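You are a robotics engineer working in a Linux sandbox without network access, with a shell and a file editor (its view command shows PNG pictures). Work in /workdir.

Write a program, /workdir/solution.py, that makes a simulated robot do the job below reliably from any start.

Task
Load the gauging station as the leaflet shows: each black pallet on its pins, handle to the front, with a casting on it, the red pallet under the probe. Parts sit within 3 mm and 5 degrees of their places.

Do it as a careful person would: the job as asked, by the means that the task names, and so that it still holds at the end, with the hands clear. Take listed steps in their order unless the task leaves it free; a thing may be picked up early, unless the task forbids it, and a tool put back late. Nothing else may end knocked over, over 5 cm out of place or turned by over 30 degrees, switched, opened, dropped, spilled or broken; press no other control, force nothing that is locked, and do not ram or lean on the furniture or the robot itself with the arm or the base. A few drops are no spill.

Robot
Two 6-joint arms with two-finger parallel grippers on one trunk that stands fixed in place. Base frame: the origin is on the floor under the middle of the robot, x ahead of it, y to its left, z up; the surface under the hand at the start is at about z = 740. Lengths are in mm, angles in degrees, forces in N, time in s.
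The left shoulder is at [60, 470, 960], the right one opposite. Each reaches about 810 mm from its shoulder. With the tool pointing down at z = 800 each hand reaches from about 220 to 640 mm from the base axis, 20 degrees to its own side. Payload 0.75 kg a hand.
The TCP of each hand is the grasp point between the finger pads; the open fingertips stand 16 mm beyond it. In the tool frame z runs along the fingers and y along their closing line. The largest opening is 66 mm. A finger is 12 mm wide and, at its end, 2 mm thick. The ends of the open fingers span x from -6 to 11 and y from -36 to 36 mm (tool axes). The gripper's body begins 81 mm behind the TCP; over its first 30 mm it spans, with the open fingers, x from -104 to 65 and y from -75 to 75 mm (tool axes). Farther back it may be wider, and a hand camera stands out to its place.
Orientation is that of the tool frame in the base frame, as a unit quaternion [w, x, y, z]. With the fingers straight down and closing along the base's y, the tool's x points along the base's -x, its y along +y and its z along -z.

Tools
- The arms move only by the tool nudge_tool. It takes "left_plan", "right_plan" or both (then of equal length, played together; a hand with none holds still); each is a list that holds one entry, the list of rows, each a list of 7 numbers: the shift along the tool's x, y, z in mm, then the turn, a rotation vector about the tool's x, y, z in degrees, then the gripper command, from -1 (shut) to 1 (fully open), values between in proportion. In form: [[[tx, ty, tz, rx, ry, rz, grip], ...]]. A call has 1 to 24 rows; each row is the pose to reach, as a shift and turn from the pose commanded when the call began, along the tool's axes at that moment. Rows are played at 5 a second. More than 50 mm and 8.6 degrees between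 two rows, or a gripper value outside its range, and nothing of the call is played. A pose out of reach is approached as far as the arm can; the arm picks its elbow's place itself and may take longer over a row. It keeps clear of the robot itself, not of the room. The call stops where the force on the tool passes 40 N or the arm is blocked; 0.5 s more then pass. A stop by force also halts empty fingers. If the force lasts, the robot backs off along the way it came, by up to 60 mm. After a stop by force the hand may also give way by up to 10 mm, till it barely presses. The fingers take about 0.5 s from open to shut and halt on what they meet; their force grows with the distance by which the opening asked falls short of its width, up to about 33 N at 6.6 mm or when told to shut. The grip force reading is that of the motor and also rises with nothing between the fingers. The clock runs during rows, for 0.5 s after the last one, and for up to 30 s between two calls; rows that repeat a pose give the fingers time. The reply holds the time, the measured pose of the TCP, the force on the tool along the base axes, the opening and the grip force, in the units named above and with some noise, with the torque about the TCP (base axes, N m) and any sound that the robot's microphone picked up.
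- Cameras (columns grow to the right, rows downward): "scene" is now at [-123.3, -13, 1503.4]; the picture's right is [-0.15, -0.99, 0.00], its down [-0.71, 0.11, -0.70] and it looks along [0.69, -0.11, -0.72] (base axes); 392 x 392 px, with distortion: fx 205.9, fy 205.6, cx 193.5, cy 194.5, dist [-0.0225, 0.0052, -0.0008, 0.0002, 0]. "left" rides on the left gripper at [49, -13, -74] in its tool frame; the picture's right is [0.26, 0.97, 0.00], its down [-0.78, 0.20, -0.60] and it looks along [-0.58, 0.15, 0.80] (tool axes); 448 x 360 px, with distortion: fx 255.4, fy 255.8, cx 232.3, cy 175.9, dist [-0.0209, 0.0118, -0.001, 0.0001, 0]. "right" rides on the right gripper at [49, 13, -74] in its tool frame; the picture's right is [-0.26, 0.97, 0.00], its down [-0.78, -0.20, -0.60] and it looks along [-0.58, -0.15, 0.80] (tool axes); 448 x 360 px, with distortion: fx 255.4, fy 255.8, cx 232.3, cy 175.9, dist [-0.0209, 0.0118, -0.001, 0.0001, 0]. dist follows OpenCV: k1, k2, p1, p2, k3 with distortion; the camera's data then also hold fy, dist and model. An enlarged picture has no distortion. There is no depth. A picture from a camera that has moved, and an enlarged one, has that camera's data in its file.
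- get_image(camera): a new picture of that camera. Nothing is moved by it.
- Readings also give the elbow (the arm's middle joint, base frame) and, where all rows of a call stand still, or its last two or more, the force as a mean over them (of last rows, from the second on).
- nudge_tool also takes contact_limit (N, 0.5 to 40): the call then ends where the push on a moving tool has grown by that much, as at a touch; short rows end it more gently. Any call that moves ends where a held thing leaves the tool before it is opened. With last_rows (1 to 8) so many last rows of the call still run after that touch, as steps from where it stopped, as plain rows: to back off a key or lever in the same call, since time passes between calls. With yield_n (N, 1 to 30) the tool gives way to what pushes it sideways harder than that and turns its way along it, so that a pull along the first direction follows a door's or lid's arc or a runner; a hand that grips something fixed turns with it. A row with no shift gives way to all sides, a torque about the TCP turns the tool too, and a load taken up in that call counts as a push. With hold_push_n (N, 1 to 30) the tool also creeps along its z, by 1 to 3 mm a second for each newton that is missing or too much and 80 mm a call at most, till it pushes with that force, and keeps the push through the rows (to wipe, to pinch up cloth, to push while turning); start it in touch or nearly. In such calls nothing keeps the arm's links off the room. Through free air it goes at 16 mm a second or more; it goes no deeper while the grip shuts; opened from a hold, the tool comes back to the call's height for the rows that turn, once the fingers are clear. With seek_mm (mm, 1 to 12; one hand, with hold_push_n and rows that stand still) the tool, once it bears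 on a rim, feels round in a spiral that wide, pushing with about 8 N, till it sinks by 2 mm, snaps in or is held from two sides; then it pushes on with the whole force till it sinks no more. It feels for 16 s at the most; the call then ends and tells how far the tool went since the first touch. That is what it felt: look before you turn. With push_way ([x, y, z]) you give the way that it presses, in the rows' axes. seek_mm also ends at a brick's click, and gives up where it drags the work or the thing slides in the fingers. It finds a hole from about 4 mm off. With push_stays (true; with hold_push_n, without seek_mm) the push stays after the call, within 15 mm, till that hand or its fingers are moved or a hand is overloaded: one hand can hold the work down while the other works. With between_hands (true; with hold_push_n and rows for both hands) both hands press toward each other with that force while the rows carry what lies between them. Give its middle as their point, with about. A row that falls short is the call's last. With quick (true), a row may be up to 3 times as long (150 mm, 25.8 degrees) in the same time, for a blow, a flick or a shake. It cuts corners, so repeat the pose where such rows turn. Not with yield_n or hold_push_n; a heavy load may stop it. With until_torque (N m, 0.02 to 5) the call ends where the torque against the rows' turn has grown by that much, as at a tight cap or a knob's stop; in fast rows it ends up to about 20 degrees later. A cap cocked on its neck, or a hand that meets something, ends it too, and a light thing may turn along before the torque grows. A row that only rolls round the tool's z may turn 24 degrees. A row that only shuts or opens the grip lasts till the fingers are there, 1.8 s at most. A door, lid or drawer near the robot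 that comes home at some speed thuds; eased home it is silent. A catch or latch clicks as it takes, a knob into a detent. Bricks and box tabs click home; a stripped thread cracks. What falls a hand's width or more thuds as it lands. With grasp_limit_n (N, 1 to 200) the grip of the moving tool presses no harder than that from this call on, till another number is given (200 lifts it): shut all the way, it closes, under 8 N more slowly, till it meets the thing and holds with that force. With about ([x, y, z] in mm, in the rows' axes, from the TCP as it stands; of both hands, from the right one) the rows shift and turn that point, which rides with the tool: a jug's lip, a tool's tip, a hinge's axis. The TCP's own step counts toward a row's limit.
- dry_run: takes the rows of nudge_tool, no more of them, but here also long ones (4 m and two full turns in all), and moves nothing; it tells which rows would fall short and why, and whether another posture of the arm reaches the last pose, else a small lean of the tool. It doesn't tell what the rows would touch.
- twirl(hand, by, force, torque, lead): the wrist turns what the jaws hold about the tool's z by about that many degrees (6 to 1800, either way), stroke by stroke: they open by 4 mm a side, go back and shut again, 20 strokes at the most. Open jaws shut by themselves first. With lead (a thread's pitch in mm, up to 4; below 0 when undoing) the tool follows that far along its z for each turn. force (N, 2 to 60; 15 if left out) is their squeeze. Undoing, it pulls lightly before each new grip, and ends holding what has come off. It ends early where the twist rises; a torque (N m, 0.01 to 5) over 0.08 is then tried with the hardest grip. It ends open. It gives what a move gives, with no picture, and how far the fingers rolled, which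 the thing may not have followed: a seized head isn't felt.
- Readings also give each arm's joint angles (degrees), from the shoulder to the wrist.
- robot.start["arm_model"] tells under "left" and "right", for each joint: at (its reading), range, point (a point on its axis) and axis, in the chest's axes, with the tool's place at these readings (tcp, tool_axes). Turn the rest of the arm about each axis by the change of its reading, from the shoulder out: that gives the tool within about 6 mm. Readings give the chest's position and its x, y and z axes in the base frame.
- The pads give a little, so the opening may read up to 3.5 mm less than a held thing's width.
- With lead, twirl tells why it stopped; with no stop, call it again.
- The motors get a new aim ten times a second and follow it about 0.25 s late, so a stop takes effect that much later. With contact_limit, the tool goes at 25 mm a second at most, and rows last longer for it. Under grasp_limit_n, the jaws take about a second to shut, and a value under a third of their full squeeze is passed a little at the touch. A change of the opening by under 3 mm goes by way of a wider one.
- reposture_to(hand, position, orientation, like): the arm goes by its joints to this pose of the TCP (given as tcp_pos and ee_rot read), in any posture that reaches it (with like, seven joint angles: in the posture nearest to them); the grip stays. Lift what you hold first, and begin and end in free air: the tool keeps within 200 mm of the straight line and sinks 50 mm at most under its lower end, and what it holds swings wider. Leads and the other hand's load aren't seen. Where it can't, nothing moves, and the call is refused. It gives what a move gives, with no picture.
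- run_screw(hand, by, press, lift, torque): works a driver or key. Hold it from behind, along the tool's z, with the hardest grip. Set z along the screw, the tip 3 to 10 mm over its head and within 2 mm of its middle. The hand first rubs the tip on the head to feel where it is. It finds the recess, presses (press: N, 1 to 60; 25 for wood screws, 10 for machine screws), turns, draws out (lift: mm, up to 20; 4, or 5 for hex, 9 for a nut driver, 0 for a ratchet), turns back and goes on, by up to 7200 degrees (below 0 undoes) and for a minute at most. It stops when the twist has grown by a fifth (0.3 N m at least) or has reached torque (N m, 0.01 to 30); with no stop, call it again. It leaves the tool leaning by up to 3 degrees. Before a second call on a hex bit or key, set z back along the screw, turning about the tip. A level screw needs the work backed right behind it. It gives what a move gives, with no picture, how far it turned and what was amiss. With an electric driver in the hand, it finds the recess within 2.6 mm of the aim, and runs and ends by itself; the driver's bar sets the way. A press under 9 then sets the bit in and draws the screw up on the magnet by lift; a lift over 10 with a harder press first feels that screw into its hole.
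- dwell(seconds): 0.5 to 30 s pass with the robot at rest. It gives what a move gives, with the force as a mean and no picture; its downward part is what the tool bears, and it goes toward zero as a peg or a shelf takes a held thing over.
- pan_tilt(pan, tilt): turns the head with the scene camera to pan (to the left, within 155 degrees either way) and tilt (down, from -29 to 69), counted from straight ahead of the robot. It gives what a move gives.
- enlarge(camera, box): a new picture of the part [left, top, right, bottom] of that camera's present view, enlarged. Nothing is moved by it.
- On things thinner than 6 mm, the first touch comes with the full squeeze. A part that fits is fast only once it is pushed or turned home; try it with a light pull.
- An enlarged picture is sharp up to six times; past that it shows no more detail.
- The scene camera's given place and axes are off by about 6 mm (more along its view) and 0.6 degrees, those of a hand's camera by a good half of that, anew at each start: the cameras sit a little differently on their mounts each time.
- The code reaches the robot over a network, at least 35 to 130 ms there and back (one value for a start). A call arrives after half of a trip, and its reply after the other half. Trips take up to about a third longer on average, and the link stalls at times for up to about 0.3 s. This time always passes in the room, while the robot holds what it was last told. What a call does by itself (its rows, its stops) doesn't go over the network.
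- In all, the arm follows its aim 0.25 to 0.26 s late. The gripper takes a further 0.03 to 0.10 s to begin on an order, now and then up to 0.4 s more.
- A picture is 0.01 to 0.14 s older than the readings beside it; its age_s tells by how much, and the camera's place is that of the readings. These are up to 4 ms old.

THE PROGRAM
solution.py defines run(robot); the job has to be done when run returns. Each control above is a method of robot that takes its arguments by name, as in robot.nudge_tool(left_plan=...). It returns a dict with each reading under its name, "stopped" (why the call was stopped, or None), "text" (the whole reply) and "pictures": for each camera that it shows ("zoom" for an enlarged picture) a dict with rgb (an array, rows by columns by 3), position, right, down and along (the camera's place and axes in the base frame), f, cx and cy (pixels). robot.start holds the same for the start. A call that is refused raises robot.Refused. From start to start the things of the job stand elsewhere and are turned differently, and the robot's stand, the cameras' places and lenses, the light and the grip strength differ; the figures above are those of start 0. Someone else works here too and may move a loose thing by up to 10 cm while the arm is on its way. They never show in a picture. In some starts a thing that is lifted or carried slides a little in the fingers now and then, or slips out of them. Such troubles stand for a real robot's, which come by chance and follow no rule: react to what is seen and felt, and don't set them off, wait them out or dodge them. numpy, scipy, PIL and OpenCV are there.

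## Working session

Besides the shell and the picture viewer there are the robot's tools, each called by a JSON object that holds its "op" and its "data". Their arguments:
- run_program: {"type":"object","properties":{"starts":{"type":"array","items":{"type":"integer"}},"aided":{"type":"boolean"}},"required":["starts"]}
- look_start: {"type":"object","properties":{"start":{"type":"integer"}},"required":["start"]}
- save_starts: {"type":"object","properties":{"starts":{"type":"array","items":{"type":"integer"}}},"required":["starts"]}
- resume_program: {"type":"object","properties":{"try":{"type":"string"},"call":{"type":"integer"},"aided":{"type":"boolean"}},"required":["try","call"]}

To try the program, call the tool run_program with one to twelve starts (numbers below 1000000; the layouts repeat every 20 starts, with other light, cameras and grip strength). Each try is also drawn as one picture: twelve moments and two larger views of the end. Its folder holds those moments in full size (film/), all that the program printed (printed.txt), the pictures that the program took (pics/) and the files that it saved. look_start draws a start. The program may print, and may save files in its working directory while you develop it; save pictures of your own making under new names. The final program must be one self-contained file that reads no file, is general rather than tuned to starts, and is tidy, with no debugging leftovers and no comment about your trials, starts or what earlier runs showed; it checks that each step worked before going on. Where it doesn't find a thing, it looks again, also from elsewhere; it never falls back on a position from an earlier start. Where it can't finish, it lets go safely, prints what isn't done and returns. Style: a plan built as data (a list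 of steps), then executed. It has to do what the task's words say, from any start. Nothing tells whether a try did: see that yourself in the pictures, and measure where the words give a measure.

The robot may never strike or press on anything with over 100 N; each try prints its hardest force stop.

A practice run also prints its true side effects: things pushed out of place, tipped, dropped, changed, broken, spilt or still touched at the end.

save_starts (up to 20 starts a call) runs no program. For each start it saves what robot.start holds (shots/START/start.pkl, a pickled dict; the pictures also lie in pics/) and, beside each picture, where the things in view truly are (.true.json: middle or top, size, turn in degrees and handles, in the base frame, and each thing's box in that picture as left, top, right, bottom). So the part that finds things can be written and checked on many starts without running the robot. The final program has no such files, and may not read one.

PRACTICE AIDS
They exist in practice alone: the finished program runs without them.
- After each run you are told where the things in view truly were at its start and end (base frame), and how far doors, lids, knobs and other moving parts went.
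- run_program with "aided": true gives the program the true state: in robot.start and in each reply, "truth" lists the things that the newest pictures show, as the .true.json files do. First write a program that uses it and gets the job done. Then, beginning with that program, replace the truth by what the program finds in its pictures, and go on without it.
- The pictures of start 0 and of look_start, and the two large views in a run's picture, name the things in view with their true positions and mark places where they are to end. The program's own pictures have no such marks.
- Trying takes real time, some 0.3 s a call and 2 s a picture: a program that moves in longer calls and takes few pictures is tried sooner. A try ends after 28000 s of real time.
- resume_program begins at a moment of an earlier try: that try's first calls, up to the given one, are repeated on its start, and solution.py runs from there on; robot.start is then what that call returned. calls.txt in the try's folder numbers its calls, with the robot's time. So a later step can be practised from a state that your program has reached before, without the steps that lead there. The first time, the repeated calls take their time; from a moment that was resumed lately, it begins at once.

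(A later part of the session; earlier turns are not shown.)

```bash
cd /workdir && ls && wc -l src/*.py && cat build.sh
```

```text
a.txt
a_tmp.py
b.txt
ba.py
build.sh
dbg.py
dev.py
devv.py
explib.py
g1.py
g10.py
g11.py
g12.py
g13.py
g14.py
g15.py
g2.py
g3.py
g4.py
g5.py
g6.py
g7.py
g8.py
g9.py
g_plan_old.py
geo1.py
geo2.pkl
geo2.py
kin0.py
mont.py
pics
runs
seeks.py
shots
solution.py
src
src_bak5
start0
survey
t1.py
t10.py
t11.py
t2.py
t3.py
t30.py
t31.py
t32.py
t33.py
t34.py
t35.py
t36.py
t37.py
t38.py
t4.py
t5.py
t6.py
t7.py
t8.py
t9.py
view
vis.py
   70 src/a_base.py
  237 src/b_shapes.py
  177 src/c_vision.py
  168 src/d_arm.py
  117 src/e_survey.py
  141 src/f_hand.py
  257 src/g_plan.py
  323 src/h_cell.py
   28 src/z_run.py
 1518 total
#!/bin/bash
# build.sh [test.py]: solution.py from the parts
cd /workdir
if [ -n "$1" ]; then cat src/[a-y]_*.py dbg.py $1 > solution.py; else cat src/[a-z]_*.py dbg.py > solution.py; fi
```

```bash
cd /workdir && cat src/a_base.py src/b_shapes.py
```

```text
import functools
import itertools
from dataclasses import dataclass

import cv2
import numpy as np
from scipy.spatial import ConvexHull
from scipy.spatial.transform import Rotation

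# ---------------------------------------------------------------- poses (4 x 4, mm and degrees)

inv = np.linalg.inv
norm = np.linalg.norm


def turn(vector):
    """The rotation matrix of a rotation vector."""
    return cv2.Rodrigues(np.radians(np.asarray(vector, float)))[0]


def rotvec(matrix):
    return np.degrees(Rotation.from_matrix(matrix[:3, :3]).as_rotvec())


def frame(position=(0, 0, 0), axes=None):
    pose = np.eye(4)
    pose[:3, 3] = position
    if axes is not None:
        pose[:3, :3] = axes
    return pose


def level(x, y, z, yaw=0.0):
    return frame((x, y, z), turn((0, 0, yaw)))


def shifted(pose, x=0.0, y=0.0, z=0.0):
    return frame((x, y, z)) @ pose


def apply(pose, points):
    return np.asarray(points, float) @ pose[:3, :3].T + pose[:3, 3]


def yaw_of(pose):
    return np.degrees(np.arctan2(pose[1, 0] - pose[0, 1], pose[0, 0] + pose[1, 1]))


def tilt_of(pose):
    return np.degrees(np.arccos(np.clip(pose[2, 2], -1, 1)))


def wrap(angle, period=360.0):
    return (angle + period / 2) % period - period / 2


def blend(first, second, share):
    axes = turn(share * rotvec(second[:3, :3] @ first[:3, :3].T)) @ first[:3, :3]
    return frame(first[:3, 3] + share * (second[:3, 3] - first[:3, 3]), axes)


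def eased(count):
    """Shares of a way that begin and end slowly."""
    return (1 - np.cos(np.pi * np.arange(1, count + 1) / count)) / 2


def gap(first, second):
    """The distance and the angle between two poses."""
    return norm(first[:3, 3] - second[:3, 3]), norm(rotvec(first[:3, :3].T @ second[:3, :3]))


# ---------------------------------------------------------------- shapes of the things

# How the colour changes from the inside of an outline to its outside.
DARK = np.array([0.25, 0.5, 0.25])
BRIGHT = -DARK
RED = np.array([-0.6, 0.5, 0.1])
BLUE = np.array([0.5, 0.2, -0.7])
EITHER = np.zeros(3)  # brighter or darker, as the metal happens to shine
# From where an outline is one: only where its side wall faces the camera, or only where not.
NEAR, ALWAYS, FAR = 1, 0, -1


def edge_rows(points, outward, colour, seen, along=None):
    """Edge samples, a row each: place, tangent, outward normal, colour step, NEAR/ALWAYS/FAR."""
    count = len(points)
    along = np.cross([0, 0, 1.0], outward) if along is None else along
    columns = [np.broadcast_to(c, (count, 3)) for c in (points, along, outward, colour)]
    return np.column_stack(columns + [np.full(count, seen)])


def arc(x, y, z, radius, colour, seen=ALWAYS, count=10, start=0.0, span=360.0):
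    angles = np.radians(start + span * (np.arange(count) + 0.5) / count)
    outward = np.column_stack([np.cos(angles), np.sin(angles), np.zeros(count)])
    return edge_rows([x, y, z] + radius * outward, outward, colour, seen)


def line(first, second, outward, colour, seen=ALWAYS, spacing=6.0):
    first, way = np.array(first, float), np.subtract(second, first)
    count = max(1, round(norm(way) / spacing))
    points = first + np.outer((np.arange(count) + 0.5) / count, way)
    return edge_rows(points, np.array(outward, float), colour, seen, way / norm(way))


def outline(x0, x1, y0, y1, z, radius, colour, seen=ALWAYS, spacing=6.0):
    """A level rectangle with rounded corners."""
    a, b, c, d = x0 + radius, x1 - radius, y0 + radius, y1 - radius
    rows = [line((a, y0, z), (b, y0, z), (0, -1, 0), colour, seen, spacing),
            line((a, y1, z), (b, y1, z), (0, 1, 0), colour, seen, spacing),
            line((x0, c, z), (x0, d, z), (-1, 0, 0), colour, seen, spacing),
            line((x1, c, z), (x1, d, z), (1, 0, 0), colour, seen, spacing)]
    if radius > 4:
        for quarter, (x, y) in enumerate([(b, d), (a, d), (a, c), (b, c)]):
            rows.append(arc(x, y, z, radius, colour, seen, 2, 90 * quarter, 90))
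    return np.vstack(rows)


def moved_edges(rows, pose):
    axes = pose[:3, :3].T
    return np.column_stack([apply(pose, rows[:, :3]), rows[:, 3:6] @ axes, rows[:, 6:9] @ axes, rows[:, 9:]])


def corners(x, y):
    return itertools.product((-x, x), (-y, y))


def box(x0, x1, y0, y1, z0, z1):
    return np.array(list(itertools.product((x0, x1), (y0, y1), (z0, z1))), float)


def drum(x, y, radius, z0, z1, sides=12):
    angles = 2 * np.pi * np.arange(sides) / sides
    return np.array([(x + radius * np.cos(a), y + radius * np.sin(a), z) for a in angles for z in (z0, z1)])


class Shape:
    """A rigid thing: the edges that show in a picture, and the convex solids that it fills."""

    def __init__(self, edges=(), solids=(box(0, 0.1, 0, 0.1, 0, 0.1),)):
        self.edges = np.vstack(edges) if len(edges) else np.zeros((0, 13))
        self.hulls = [ConvexHull(solid) for solid in solids]
        planes = [np.unique(hull.equations.round(4), axis=0) for hull in self.hulls]
        self.planes = np.vstack(planes)
        self.firsts = np.cumsum([0] + [len(part) for part in planes[:-1]])
        vertices = np.vstack(solids)
        self.low, self.high = vertices.min(axis=0), vertices.max(axis=0)

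    def skin(self):
        """Points spread over its surface."""
        points = []
        for hull in self.hulls:
            for triangle in hull.points[hull.simplices]:
                count = 1 + int(norm(triangle - np.roll(triangle, 1, axis=0), axis=1).max() / 8)
                shares = [(a, b, count - a - b) for a in range(count + 1) for b in range(count + 1 - a)]
                points.append(np.array(shares) @ triangle / count)
        points = np.vstack([hull.points for hull in self.hulls] + points)
        return points[np.unique((points / 11).round(), axis=0, return_index=True)[1]]

    def heights(self, points):
        return points @ self.planes[:, :3].T + self.planes[:, 3]

    def hides(self, eye, points, margin):
        """Which points it hides from the eye when grown by margin; all in its own frame."""
        if not len(points):
            return np.zeros(0, bool)
        start, end = self.heights(points) - margin, self.heights(eye) - margin
        inward = start > end
        crossing = start / np.where(inward, start - end, np.minimum(start - end, -1e-9))
        enter = np.maximum.reduceat(np.where(inward, crossing, 0), self.firsts, axis=1)
        leave = np.minimum.reduceat(np.where(inward, 1, crossing), self.firsts, axis=1)
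        return (np.maximum(enter, 0) < np.minimum(leave, 1)).any(axis=1)

    def distance(self, points, limit):
        """How near the points, given in its own frame, come to it; limit at the most."""
        near = points[((points > self.low - limit) & (points < self.high + limit)).all(axis=1)]
        if not len(near):
            return limit
        return min(limit, np.maximum.reduceat(self.heights(near), self.firsts, axis=1).min())


PIN_SPACING, PIN_HEIGHT = 28.0, 7.0  # a pin from the middle of its nest, and over its plate
STORE_TOP, GAUGE_TOP, GAUGE_Y = 62.0, 20.0, -245.0
BOSS_TOP, SPIGOT_TOP = 22.0, 34.0
NESTS = [level(0, y, STORE_TOP) for y in (100, 0, -100)] + [level(0, GAUGE_Y, GAUGE_TOP, 90)]


def pallet_shape(red):
    """Origin under the middle of the body; the handle points along -x."""
    body, fitting = (RED, -RED) if red else (DARK, BRIGHT)
    edges = [outline(-49.95, 49.95, -39.95, 39.95, 15.8, 8, body, FAR),
             outline(-49.85, 49.85, -39.85, 39.85, 0.4, 8, DARK, NEAR),
             outline(-49.35, 49.35, -39.35, 39.35, 16, 8, BRIGHT, NEAR, spacing=12)]
    edges += [arc(x, 0, 15.9, 6.4 if red else 6.8, -RED if red else DARK, count=14) for x in (-PIN_SPACING, PIN_SPACING)]
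    edges += [arc(x, y, 16.3, 2.5, fitting, count=6) for x, y in corners(41, 31)]
    edges += [arc(x, 0, 30.2, 3.4, DARK, count=8) for x in (-60, -85)]
    edges += [line((-97.2, -11, 29.4), (-97.2, 11, 29.4), (-1, 0, 0), DARK, FAR),
              line((-97.0, -11, 29.4), (-97.0, 11, 29.4), (-1, 0, 0), BRIGHT, NEAR),
              line((-40.1, -11, 28.9), (-40.1, 11, 28.9), (1, 0, 0), fitting, FAR),
              line((-40.7, -11, 29.2), (-40.7, 11, 29.2), (1, 0, 0), BRIGHT, NEAR)]
    for side in (-1, 1):
        edges += [line((-94, 14.6 * side, 28.4), (-68, 14.6 * side, 28.4), (0, side, 0), DARK, FAR),
                  line((-94, 14.1 * side, 29.3), (-50, 14.1 * side, 29.3), (0, side, 0), BRIGHT, NEAR)]
    if red:
        edges += [arc(0, 0, 37.85, 19.95, BRIGHT, FAR, count=24), arc(0, 0, 37.4, 19.6, BRIGHT, NEAR, count=24),
                  arc(0, 0, 38.1, 9.7, DARK, count=16)]
        top = drum(0, 0, 20, BOSS_TOP, 38)
    else:
        edges += [arc(0, 0, 32, 8.5, BRIGHT, NEAR, count=16), arc(0, 0, 34, 6.8, BRIGHT, FAR, count=12),
                  arc(0, 0, 21.4, 17.5, BRIGHT, NEAR, count=20), arc(0, 0, 16.3, 17.7, DARK, NEAR, count=20)]
        top = drum(0, 0, 8.5, BOSS_TOP, SPIGOT_TOP)
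    plate = np.vstack([drum(x, y, 8, 0, 16) for x, y in corners(42, 32)])
    return Shape(edges, [plate, box(-97.6, -40.2, -14.7, 14.7, 6, 29.8), drum(0, 0, 17.5, 16, BOSS_TOP), top])


def station_shape():
    """Origin on the table under the middle nest of the store; the nests lie along y."""
    nest = [arc(x, y, 0.2, 2.6, DARK, count=8) for x, y in corners(45, 27)]
    for x in (-PIN_SPACING, PIN_SPACING):
        nest += [arc(x, 0, 4.45, 5.8, BRIGHT, NEAR, count=12), arc(x, 0, 0.1, 5.9, DARK, NEAR, count=12)]
    nest += [outline(-54.4, 54.4, -35.5, 35.5, -0.4, 2, BRIGHT, NEAR, 12)]
    edges = [moved_edges(np.vstack(nest), place) for place in NESTS]
    edges += [moved_edges(outline(-54.4, 54.4, -35.5, 35.5, 0, 2, BRIGHT, FAR, 12), place) for place in NESTS[:3]]
    edges += [arc(x, y, 13.6, 4.4, DARK, count=8) for x in (-70, 70) for y in (-300, 140)]
    edges += [outline(-81.7, 81.7, -319.5, 164, 11.4, 2, RED * [1, 1, -1], FAR, 20),
              outline(-81.7, 81.7, -319.7, 164, 12, 2, BRIGHT, NEAR, 30)]
    solids = [box(-82, 82, -320, 164, 0, 12), box(-78, 78, GAUGE_Y - 13, GAUGE_Y + 13, 138, 165)]
    solids += [apply(place, box(-54.5, 54.5, -35.5, 35.5, -7, 0)) for place in NESTS]
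    solids += [box(x - 10, x + 10, -155, 155, 12, 56) for x in (-44, 44)]
    solids += [drum(x, GAUGE_Y, radius, 12, top, 8) for x in (-64, 64) for radius, top in ((11, 140), (15, 20))]
    solids += [drum(0, GAUGE_Y, radius, low, top, 6) for radius, low, top in ((3, 90, 120), (9, 112, 140), (13, 165, 188))]
    return Shape(edges, solids)


LUG_PITCH = 60


def casting_shape(close):
    """Origin under the middle of the bore; a lug points along x. From close by, its shine depends on the view."""
    bright, dark = (EITHER, EITHER) if close else (BRIGHT, DARK)
    between_lugs = np.arange(1, 37) % 6 != 0
    edges = [arc(0, 0, 20, 26.45, bright, count=36, start=5)[between_lugs], arc(0, 0, 20, 20.9, dark, count=36),
             arc(0, 0, 10, 14, bright, count=24), arc(0, 0, 10, 9.5, dark, count=18)]
    if close:
        edges += [arc(0, 0, 1.8, 23.9, EITHER, NEAR, count=36), arc(0, 0, 15, 27, EITHER, NEAR, 36, 5)[between_lugs]]
    lug = arc(26.7, 0, 19.8, 2.6, bright, count=4, start=-80, span=160)
    edges += [moved_edges(lug, level(0, 0, 0, yaw)) for yaw in range(0, 360, LUG_PITCH)]
    wall = [(x, y, z) for x, z in ((20, 0), (23.2, 0), (26.4, 20), (20, 20)) for y in (-5.3, 5.3)]
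    return Shape(edges, [apply(level(0, 0, 0, yaw), wall) for yaw in range(0, 360, 24)] + [drum(0, 0, 23.2, 0, 3)])


def tray_shape():
    edges = [outline(-50, 50, -150, 150, 13.5, 10, BLUE, FAR, 12), outline(-50, 50, -150, 150, 0.5, 10, BLUE, NEAR, 12)]
    rims = [box(-50, 50, y - 1.5, y + 1.5, 0, 14) for y in (-148.5, 148.5)]
    rims += [box(x - 1.5, x + 1.5, -150, 150, 0, 14) for x in (-48.5, 48.5)]
    return Shape(edges, rims)


def leaflet_shape():
    """Origin under the middle of its front edge; it leans back along x."""
    edges = [line((0, -210, 1), (0, 210, 1), (-1, 0, 0), BRIGHT, spacing=12),
             line((144, -210, 265), (144, 210, 265), (0, 0, 1), BRIGHT, spacing=24)]
    edges += [line((0, y, 1), (144, y, 265), (0, y / 210, 0), BRIGHT, spacing=12) for y in (-210, 210)]
    return Shape(edges, [[(x, y, z) for x, z in ((0, 0), (144, 265), (193, 0)) for y in (-210, 210)]])


@functools.lru_cache(maxsize=None)
def fingers_shape(width):
    """Both fingers with their carriages, in the tool's frame."""
    tip = [(-2, 0, 15.4), (7.4, 0, 15.4), (-2, 2.1, 15.4), (7.4, 2.1, 15.4)]
    blade = np.array(tip + [(-24.6, 5.9, -51), (-22, 27.5, -45), (19.8, 5.3, -45), (19.8, 27.5, -45)])
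    edges, solids = [], []
    for side in (-1, 1):
        def place(points):
            return (np.array(points) + [0, width / 2, 0]) * [1, side, 1]
        solids += [place(blade), place(box(-24, 25, 5, 28, -72, -45))]
        edges += [line(*place([tip[0], (-14, 3.1, -20)]), (-1, 0, 0), DARK, spacing=3),
                  line(*place([(-1, 0, 15.4), (6.4, 0, 15.4)]), (0, 0, 1), DARK, spacing=1),
                  line(*place([tip[3], (13.7, 14.9, -15)]), (1, side / 2, 0), DARK, spacing=3)]
    return Shape(edges, solids)


SHAPES = {"black": pallet_shape(False), "red": pallet_shape(True), "casting": casting_shape(False),
          "station": station_shape(), "tray": tray_shape(), "leaflet": leaflet_shape()}
CLOSE_SHAPES = dict(SHAPES, casting=casting_shape(True))
LUG_RING = Shape([arc(0, 0, 19.5, 28, BRIGHT, count=180)], [drum(0, 0, 26.4, 0, 20, 24)])
GRIPPER = Shape(solids=[box(-24, 24, -75, 75, -100, -72), box(-34, 24, -24, 24, -132, -72), box(24, 65, -24, 24, -92, -69),
                        [(x, y, z) for x, z in ((-97, -98), (-110, -122), (-68, -140), (-34, -110)) for y in (-23, 23)],
                        drum(0, 0, 38, -228, -130, 8)])
LINK = Shape(solids=[drum(0, 0, 42, 0, 305, 8)])
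PLATFORM = Shape(solids=[box(-300, 176, -700, 700, 600, 832)] + [drum(60, y, 75, 832, 1020, 8) for y in (-470, 470)])
PLATFORM_EDGE = line((179, -380, 832), (179, 380, 832), (1, 0, 0), DARK, spacing=10)


@dataclass(eq=False)
class Thing:
    """A shape at a pose in the room."""
    kind: str
    pose: np.ndarray
    shape: Shape = None

    def __post_init__(self):
        self.shape = self.shape or SHAPES[self.kind]

    @property
    def points(self):
        return apply(self.pose, self.shape.skin)
```

```bash
cd /workdir && cat src/c_vision.py src/d_arm.py
```

```text
# ---------------------------------------------------------------- fitting shapes to pictures

class View:
    """A picture with its camera."""

    def __init__(self, picture):
        self.rgb = np.ascontiguousarray(picture["rgb"], np.float32)
        self.size = np.array(self.rgb.shape[1::-1])
        self.f = np.array([picture["f"], picture.get("fy", picture["f"])], float)
        self.centre = np.array([picture["cx"], picture["cy"]], float)
        self.dist = np.array(picture.get("dist", np.zeros(5)), float)
        axes = np.column_stack([picture[key] for key in ("right", "down", "along")])
        self.pose = frame(picture["position"], Rotation.from_matrix(axes).as_matrix())
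        self.blurs = {}

    def matrix(self):
        return np.array([[self.f[0], 0, self.centre[0]], [0, self.f[1], self.centre[1]], [0, 0, 1]])

    def pixels(self, points):
        """Where points, given in the camera's frame, show."""
        xy = points[..., :2] / np.maximum(points[..., 2:], 1.0)
        if self.dist.any():
            k1, k2, p1, p2, k3 = self.dist
            x, y = xy[..., 0], xy[..., 1]
            r = np.minimum(x * x + y * y, 4.0)
            gain = 1 + r * (k1 + r * (k2 + r * k3))
            xy = np.stack([x * gain + 2 * p1 * x * y + p2 * (r + 2 * x * x),
                           y * gain + p1 * (r + 2 * y * y) + 2 * p2 * x * y], axis=-1)
        return xy * self.f + self.centre

    def shows(self, pixels, border=3):
        return ((pixels > border) & (pixels < self.size - 1 - border)).all(axis=-1)

    def colours(self, pixels, blur):
        if blur not in self.blurs:
            self.blurs[blur] = cv2.GaussianBlur(self.rgb, (0, 0), blur)
        pixels = pixels.astype(np.float32)
        return cv2.remap(self.blurs[blur], pixels[..., 0], pixels[..., 1], cv2.INTER_LINEAR,
                         borderMode=cv2.BORDER_REPLICATE)


def mosaic(pictures, f, low, high):
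    """Pictures from one place as one view, later ones on top; it spans the slopes from low to high."""
    width, height = (f * (high - low)).astype(int)
    whole = View(dict(pictures[0], rgb=np.zeros((height, width, 3)), f=f, fy=f, cx=-f * low[0], cy=-f * low[1],
                      dist=np.zeros(5)))
    for view in map(View, pictures):
        pixels, _ = cv2.initUndistortRectifyMap(view.matrix(), view.dist, None, whole.matrix(), (width, height), cv2.CV_32FC2)
        inside = cv2.inRange(pixels, (0, 0), tuple(view.size - 1.0))
        cv2.copyTo(cv2.remap(view.rgb, pixels, None, cv2.INTER_CUBIC, borderMode=cv2.BORDER_REPLICATE), inside, whole.rgb)
    return whole


def visible_edges(shape, pose, screens):
    """The edges of a shape that the camera can see; screens are (shape, pose, margin), all in its frame."""
    edges = shape.edges
    eye = inv(pose)[:3, 3]
    sight = eye - edges[:, :3]
    sight /= norm(sight, axis=1, keepdims=True)
    facing = (sight * edges[:, 6:9]).sum(axis=1)
    keep = np.select([edges[:, 12] == NEAR, edges[:, 12] == FAR], [facing > 0.12, facing < 0.02], True)
    edges = edges[keep & (np.abs(sight[:, 2]) > 0.1)]
    edges = edges[~shape.hides(eye, edges[:, :3], -0.8)]
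    for other, other_pose, margin in screens:
        back = inv(other_pose)
        edges = edges[~other.hides(back[:3, 3], apply(back @ pose, edges[:, :3]), margin)]
    return edges


def edge_image(view, edges, pose):
    """The edges that fall in the picture, with their pixels and their outward normals there."""
    points = apply(pose, edges[:, :3])
    pixels = view.pixels(points)
    keep = view.shows(pixels) & (points[:, 2] > 20)
    edges, points, pixels = edges[keep], points[keep], pixels[keep]
    along, outward = (view.pixels(points + 0.2 * edges[:, k:k + 3] @ pose[:3, :3].T) - pixels for k in (3, 6))
    normals = along[:, ::-1] * [1, -1] / (norm(along, axis=1, keepdims=True) + 1e-9)
    return edges, pixels, normals * np.sign((normals * outward).sum(axis=1, keepdims=True))


def step_size(change, colour):
    """A change of colour, as far as it is the expected one."""
    return np.where(colour.any(axis=-1), (change * colour).sum(axis=-1), np.abs(change @ DARK))


def edge_strength(before, after, colour):
    """The colour step between two pixels, against their brightness."""
    return step_size(after - before, colour) / ((after + before).mean(axis=-1) / 2 + 40)


def search(view, shape, guesses, screens, reach, blur=2.0):
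    """Slide each guess over the picture by up to reach pixels; the best (score, pose) first."""
    steps = np.arange(-int(reach / blur), int(reach / blur) + 1) * blur
    shifts = np.stack(np.meshgrid(steps, steps), axis=-1).reshape(-1, 2)
    shifts = shifts[norm(shifts, axis=1) <= reach]
    results = []
    for guess in guesses:
        edges, pixels, normals = edge_image(view, visible_edges(shape, guess, screens), guess)
        if len(edges) < 12:
            continue
        every = slice(None, None, 1 + len(edges) // 200)
        edges, spots, half = edges[every], pixels[every] + shifts[:, None], normals[every] * blur
        strength = edge_strength(view.colours(spots - half, blur), view.colours(spots + half, blur), edges[:, 9:12])
        scores = np.tanh(strength / 0.12).mean(axis=1)
        middle = pixels.mean(axis=0) - view.centre
        old, new = (np.append(p / view.f, 1) for p in (middle, middle + shifts[scores.argmax()]))
        axis = np.cross(old, new) / (norm(old) * norm(new))
        results.append((scores.max(), frame(axes=turn(np.degrees(axis))) @ guess))
    return sorted(results, key=lambda result: -result[0])


def nearest_steps(view, edges, pixels, normals, reach):
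    """How far along each normal the fitting colour step lies, and how strong it is."""
    pitch = max(0.5, reach / 8)
    steps = pitch * np.arange(-int(reach / pitch) - 2, int(reach / pitch) + 3)
    spots = pixels[:, None] + steps[:, None] * normals[:, None]
    side = (normals[:, ::-1] * [1, -1])[:, None]
    profile = sum(view.colours(spots + k * side, 0.8 if reach < 6 else 1.4) for k in (-1, 0, 1)) / 3
    rise = step_size(profile[:, 2:] - profile[:, :-2], edges[:, None, 9:12])
    rise /= 2 * pitch * (profile.mean(axis=(1, 2))[:, None] + 40)
    middle, steps = rise[:, 1:-1], steps[2:-2]
    peak = (middle >= rise[:, :-2]) & (middle > rise[:, 2:]) & (middle > 0)
    best = (np.sqrt(np.abs(middle)) * peak * np.exp(-0.7 * (steps / reach) ** 2)).argmax(axis=1)
    rows = np.arange(len(best))
    before, top, after = (rise[rows, best + k] for k in (0, 1, 2))
    fine = 0.5 * (before - after) / np.minimum(before - 2 * top + after, -1e-9)
    return steps[best] + pitch * np.clip(fine, -0.5, 0.5), top * peak[rows, best]


@dataclass
class Fit:
    pose: np.ndarray
    share: float = 0.0  # of the edges that should show, those that do
    count: int = 0

    @property
    def merit(self):
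        return self.share * min(self.count, 60)


def fit(views, shape, pose, screens=(), prior=None, slack=(30, 30, 30, 20, 20, 20), reaches=(8, 5, 3, 2, 2)):
    """Fit a shape's pose in the camera's frame to pictures from one place.

    It is drawn toward prior, the less the greater the slack of each shift and turn in its own axes."""
    prior = pose if prior is None else prior
    pull = np.diag(1 / np.square(np.array(slack, float)))
    result = Fit(pose)
    for reach in reaches:
        visible = visible_edges(shape, pose, screens)
        rows, misses, weights = [], [], []
        for view in views:
            edges, pixels, normals = edge_image(view, visible, pose)
            if not len(edges):
                continue
            miss, strength = nearest_steps(view, edges, pixels, normals, reach)
            points = apply(pose, edges[:, :3])
            push = normals * view.f / points[:, 2:]
            push = np.column_stack([push, -(push * points[:, :2]).sum(axis=1) / points[:, 2]]) @ pose[:3, :3]
            rows.append(np.hstack([push, np.radians(np.cross(edges[:, :3], push))]))
            misses.append(miss)
            weights.append(np.clip((strength - 0.005) / 0.03, 0, 1))
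        if sum(map(len, rows)) < 12:
            return Fit(pose)
        rows, misses, weights = np.vstack(rows), np.concatenate(misses), np.concatenate(weights)
        to_prior = inv(pose) @ prior
        to_prior = np.concatenate([to_prior[:3, 3], rotvec(to_prior)])
        step = np.zeros(6)
        for width in reach * np.array([1.0, 0.6, 0.4, 0.35]):
            trust = weights / (1 + ((misses - rows @ step) / width) ** 2) ** 2 / max(0.7, reach / 4) ** 2
            normal = rows.T @ (rows * trust[:, None]) + pull
            step = np.linalg.solve(normal, rows.T @ (trust * misses) + pull @ to_prior)
        pose = pose @ frame(step[:3], turn(step[3:]))
        found = (weights > 0.1) & (np.abs(misses - rows @ step) < 1.3)
        result = Fit(pose, found.mean(), int(found.sum()))
    return result


# ---------------------------------------------------------------- the arms

UPPER_ARM, FOREARM, WRIST_TO_TCP = np.array([59.55, 0, 300]), 300.0, 199.7
# Waist, shoulder, elbow and three wrist joints; clear of their ends and of the stretched elbow and wrist.
JOINT_RANGE = np.array([(-150, 150), (-95, 64), (32, 165), (-120, 120), (14, 120), (-167, 167)])
# Friction: how far each joint rests from its command after rising, and after falling.
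JOINT_LAG = np.array([(-0.13, 0.25, -0.2, -0.15, -0.15, -0.1), (0.13, 2.9, 0.65, 0.1, 0.1, 0.15)])
# Under a black pallet's weight: degrees of sag, and of more friction, for each mm that a degree of the joint lifts it.
JOINT_SAG, LOAD_FRICTION = np.array([0, 0.077, 0.057, 0.27, 0.08, 1.3]), np.array([0, 0.03, 0.017, 0, 0, 0])
LAG_DOUBT = np.kron([[1, 0.4], [0.4, 1]], np.diag([0.04, 0.4, 0.2, 0.1, 0.1, 0.1]) ** 2)
FULL_OPENING = 66.0


def tool(yaw, tilt=0.0):
    """Tool axes with the fingers down, leaning by tilt toward the heading yaw."""
    return turn((0, 0, yaw)) @ turn((0, -tilt, 0)) @ np.diag([-1.0, 1, -1])


def quaternion(pose):
    return np.roll(Rotation.from_matrix(pose[:3, :3]).as_quat(), 1).tolist()


class Trouble(Exception):
    """A step didn't work out; blame is a hand and its place, where another choice of them may help."""

    def __init__(self, text, *blame):
        super().__init__(text)
        self.blame = blame


class Arm:
    """An arm with its gripper. Its poses are those that its motors read."""

    def __init__(self, robot, name):
        self.robot, self.name = robot, name
        self.side = 1 if name == "left" else -1
        self.shoulder = np.array([60.0, 470.0 * self.side, 960.0])
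        self.lag, self.doubt = JOINT_LAG.copy(), LAG_DOUBT.copy()
        self.opening = FULL_OPENING
        self.weight, self.weight_at = 0.0, np.zeros(3)  # what it carries, and where in the tool's frame
        self.read(robot.start)
        self.aim = self.pose

    def read(self, reply):
        axes = Rotation.from_quat(np.roll(reply[self.name + "_ee_rot"], -1)).as_matrix()
        self.pose = frame(reply[self.name + "_tcp_pos"], axes)
        self.width = reply[self.name + "_width"]

    def joints(self, pose):
        """The joint angles that give a pose, or each of many; the elbow is stretched where it is too far."""
        x, y, z = np.moveaxis(pose[..., :3, 3] - WRIST_TO_TCP * pose[..., :3, 2] - self.shoulder, -1, 0)
        upper, offset = norm(UPPER_ARM), np.arctan2(UPPER_ARM[0], UPPER_ARM[2])
        bend = np.arccos(np.clip((x * x + y * y + z * z - upper ** 2 - FOREARM ** 2) / (2 * upper * FOREARM), -1, 1))
        lean = np.arctan2(np.hypot(x, y), z) - np.arctan2(FOREARM * np.sin(bend), upper + FOREARM * np.cos(bend))
        waist, pitch = np.arctan2(y, x), lean + bend
        xs, ys, zs = (np.moveaxis(pose[..., row, :3], -1, 0) for row in range(3))
        ahead, side = np.cos(waist) * xs + np.sin(waist) * ys, np.cos(waist) * ys - np.sin(waist) * xs
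        down, along = np.cos(pitch) * ahead - np.sin(pitch) * zs, np.sin(pitch) * ahead + np.cos(pitch) * zs
        return np.degrees(np.stack([waist, lean - offset, bend + offset, np.arctan2(side[2], down[2]),
                                    np.arccos(np.clip(along[2], -1, 1)), np.arctan2(along[1], -along[0])], axis=-1))

    def links(self, joints):
        """The elbow's place, the wrist's place and the tool's pose at these joint angles."""
        axes = turn((0, 0, joints[0])) @ turn((0, joints[1], 0))
        elbow = self.shoulder + axes @ UPPER_ARM
        axes = axes @ turn((0, joints[2], 0))
        wrist = elbow + FOREARM * axes[:, 2]
        axes = axes @ turn((0, 0, joints[3])) @ turn((0, joints[4], 0)) @ turn((0, 0, joints[5]))
        return elbow, wrist, frame(wrist + WRIST_TO_TCP * axes[:, 2], axes)

    def pose_at(self, joints):
        return self.links(joints)[2]

    def leeway(self, pose):
        """How many degrees the nearest joint has left at a pose, or at each of many."""
        joints = self.joints(np.asarray(pose))
        return np.minimum(joints - JOINT_RANGE[:, 0], JOINT_RANGE[:, 1] - joints).min(axis=-1)

    def play(self, aims, **options):
        """Command these poses, a row each or more; false if the robot stopped on the way."""
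        rows = []
        for last, aim in zip([self.aim] + aims, aims):
            distance, angle = gap(last, aim)
            count = 1 + int(max(distance / 46, angle / 7.6))
            rows += [blend(last, aim, (k + 1) / count) for k in range(count)]
        grip = float(np.clip(2 * self.opening / FULL_OPENING - 1, -1, 1))
        while rows:
            count = len(list(itertools.takewhile(lambda row: gap(self.aim, row)[1] < 120, rows[:24])))
            steps = [inv(self.aim) @ row for row in rows[:count]]
            plan = [[*step[:3, 3].tolist(), *rotvec(step).tolist(), grip] for step in steps]
            reply = self.robot.nudge_tool(**{self.name + "_plan": [plan]}, **options)
            self.read(reply)
            if reply["stopped"] or "as far as the arm can" in reply["text"]:
                print(f"The {self.name} arm was stopped: {reply['stopped'] or 'out of reach'}")
                self.aim = self.pose
                return False
            self.aim, rows = rows[count - 1], rows[count:]
        return True

    def reach_share(self, joints):
        """The shoulder's lag grows with the reach."""
        reach = norm(self.pose_at(joints)[:2, 3] - self.shoulder[:2])
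        return np.array([1, (reach + 80) / 680, 1, 1, 1, 1])

    def sag(self, joints, way):
        """What the carried weight adds to the lag of joints that move this way."""
        if not self.weight:
            return np.zeros(6)
        height, *others = (apply(self.pose_at(joints + step), self.weight_at)[2] for step in (0, *np.eye(6)))
        lifts = self.weight * (np.array(others) - height)
        return -JOINT_SAG * lifts - LOAD_FRICTION * np.abs(lifts) * way

    def follow(self, path, free=True, **options):
        """Lead the tool along a path, each joint commanded ahead by its lag.

        At the end the commands ease off, so that the joints don't creep. In free air the lag is learnt."""
        start = at = self.joints(self.pose)
        way, aims = np.zeros(6), []
        for pose in path:
            step = self.joints(pose) - at
            step[np.abs(step) < 0.04] = 0
            at, way = at + step, np.where(step != 0, np.sign(step), way)
            lag = self.lag * self.reach_share(at)
            command = at - lag.mean(axis=0) + way * (lag[1] - lag[0]) / 2 - self.sag(at, way)
            aims.append(self.pose_at(command))
        done = self.play(aims + [aims[-1]] * 3 + [self.pose_at(at - lag.mean(axis=0) - self.sag(at, 0))], **options)
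        self.doubt += LAG_DOUBT * min(1, 0.005 + np.abs(at - start).max() / 100)
        if done and free:
            MOVES.append((self.name, getattr(getattr(self, 'load', None), 'kind', None), getattr(self, 'hold', None), command, way, self.joints(self.pose), at))
            self.learn(command + self.sag(at, way), way)
        return done

    def learn(self, command, way):
        """A Kalman step: where the joints have come to rest tells their lag."""
        joints = self.joints(self.pose)
        nudged = [inv(self.pose) @ self.pose_at(joints + step) for step in np.eye(6)]
        slack = inv(np.transpose([[*pose[:3, 3], *rotvec(pose)] for pose in nudged])) * 0.35
        picks = np.hstack([np.diag((way * side > 0) * self.reach_share(joints)) for side in (1, -1)])
        noise = slack @ slack.T + np.diag(np.where(way != 0, 0.04 ** 2, 100))
        gain = self.doubt @ picks.T @ inv(picks @ self.doubt @ picks.T + noise)
        self.lag += (gain @ (joints - command - picks @ self.lag.ravel())).reshape(2, 6)
        self.doubt -= gain @ picks @ self.doubt

    def go(self, pose, pace=25.0, **options):
        """Straight to a pose, at about pace mm a row and slower toward the ends."""
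        distance, angle = gap(self.pose, pose)
        count = 1 + int(1.5 * max(distance / pace, angle / 5))
        return self.follow([blend(self.pose, pose, share) for share in eased(count)], **options)

    def can_reach(self, pose):
        step = inv(self.aim) @ pose
        plan = [[*step[:3, 3].tolist(), *rotvec(step).tolist(), 1]]
        return "fall short" not in self.robot.dry_run(**{self.name + "_plan": [plan]})["text"]

    def grip(self, opening):
        self.opening = opening
        self.play([self.aim] * 8)

    def reposture(self, pose):
        """Go to a nearby pose in free air, which also makes the commanded pose known exactly."""
        joints = self.joints(pose) * [-self.side, 1, 1, -self.side, 1, -self.side]
        try:
            self.read(self.robot.reposture_to(hand=self.name, position=pose[:3, 3].tolist(), orientation=quaternion(pose),
                                              like=np.insert(joints, 2, 0).tolist()))
            self.aim = pose
        except self.robot.Refused as refusal:
            print(f"The {self.name} arm stays as it is: {refusal}")
```

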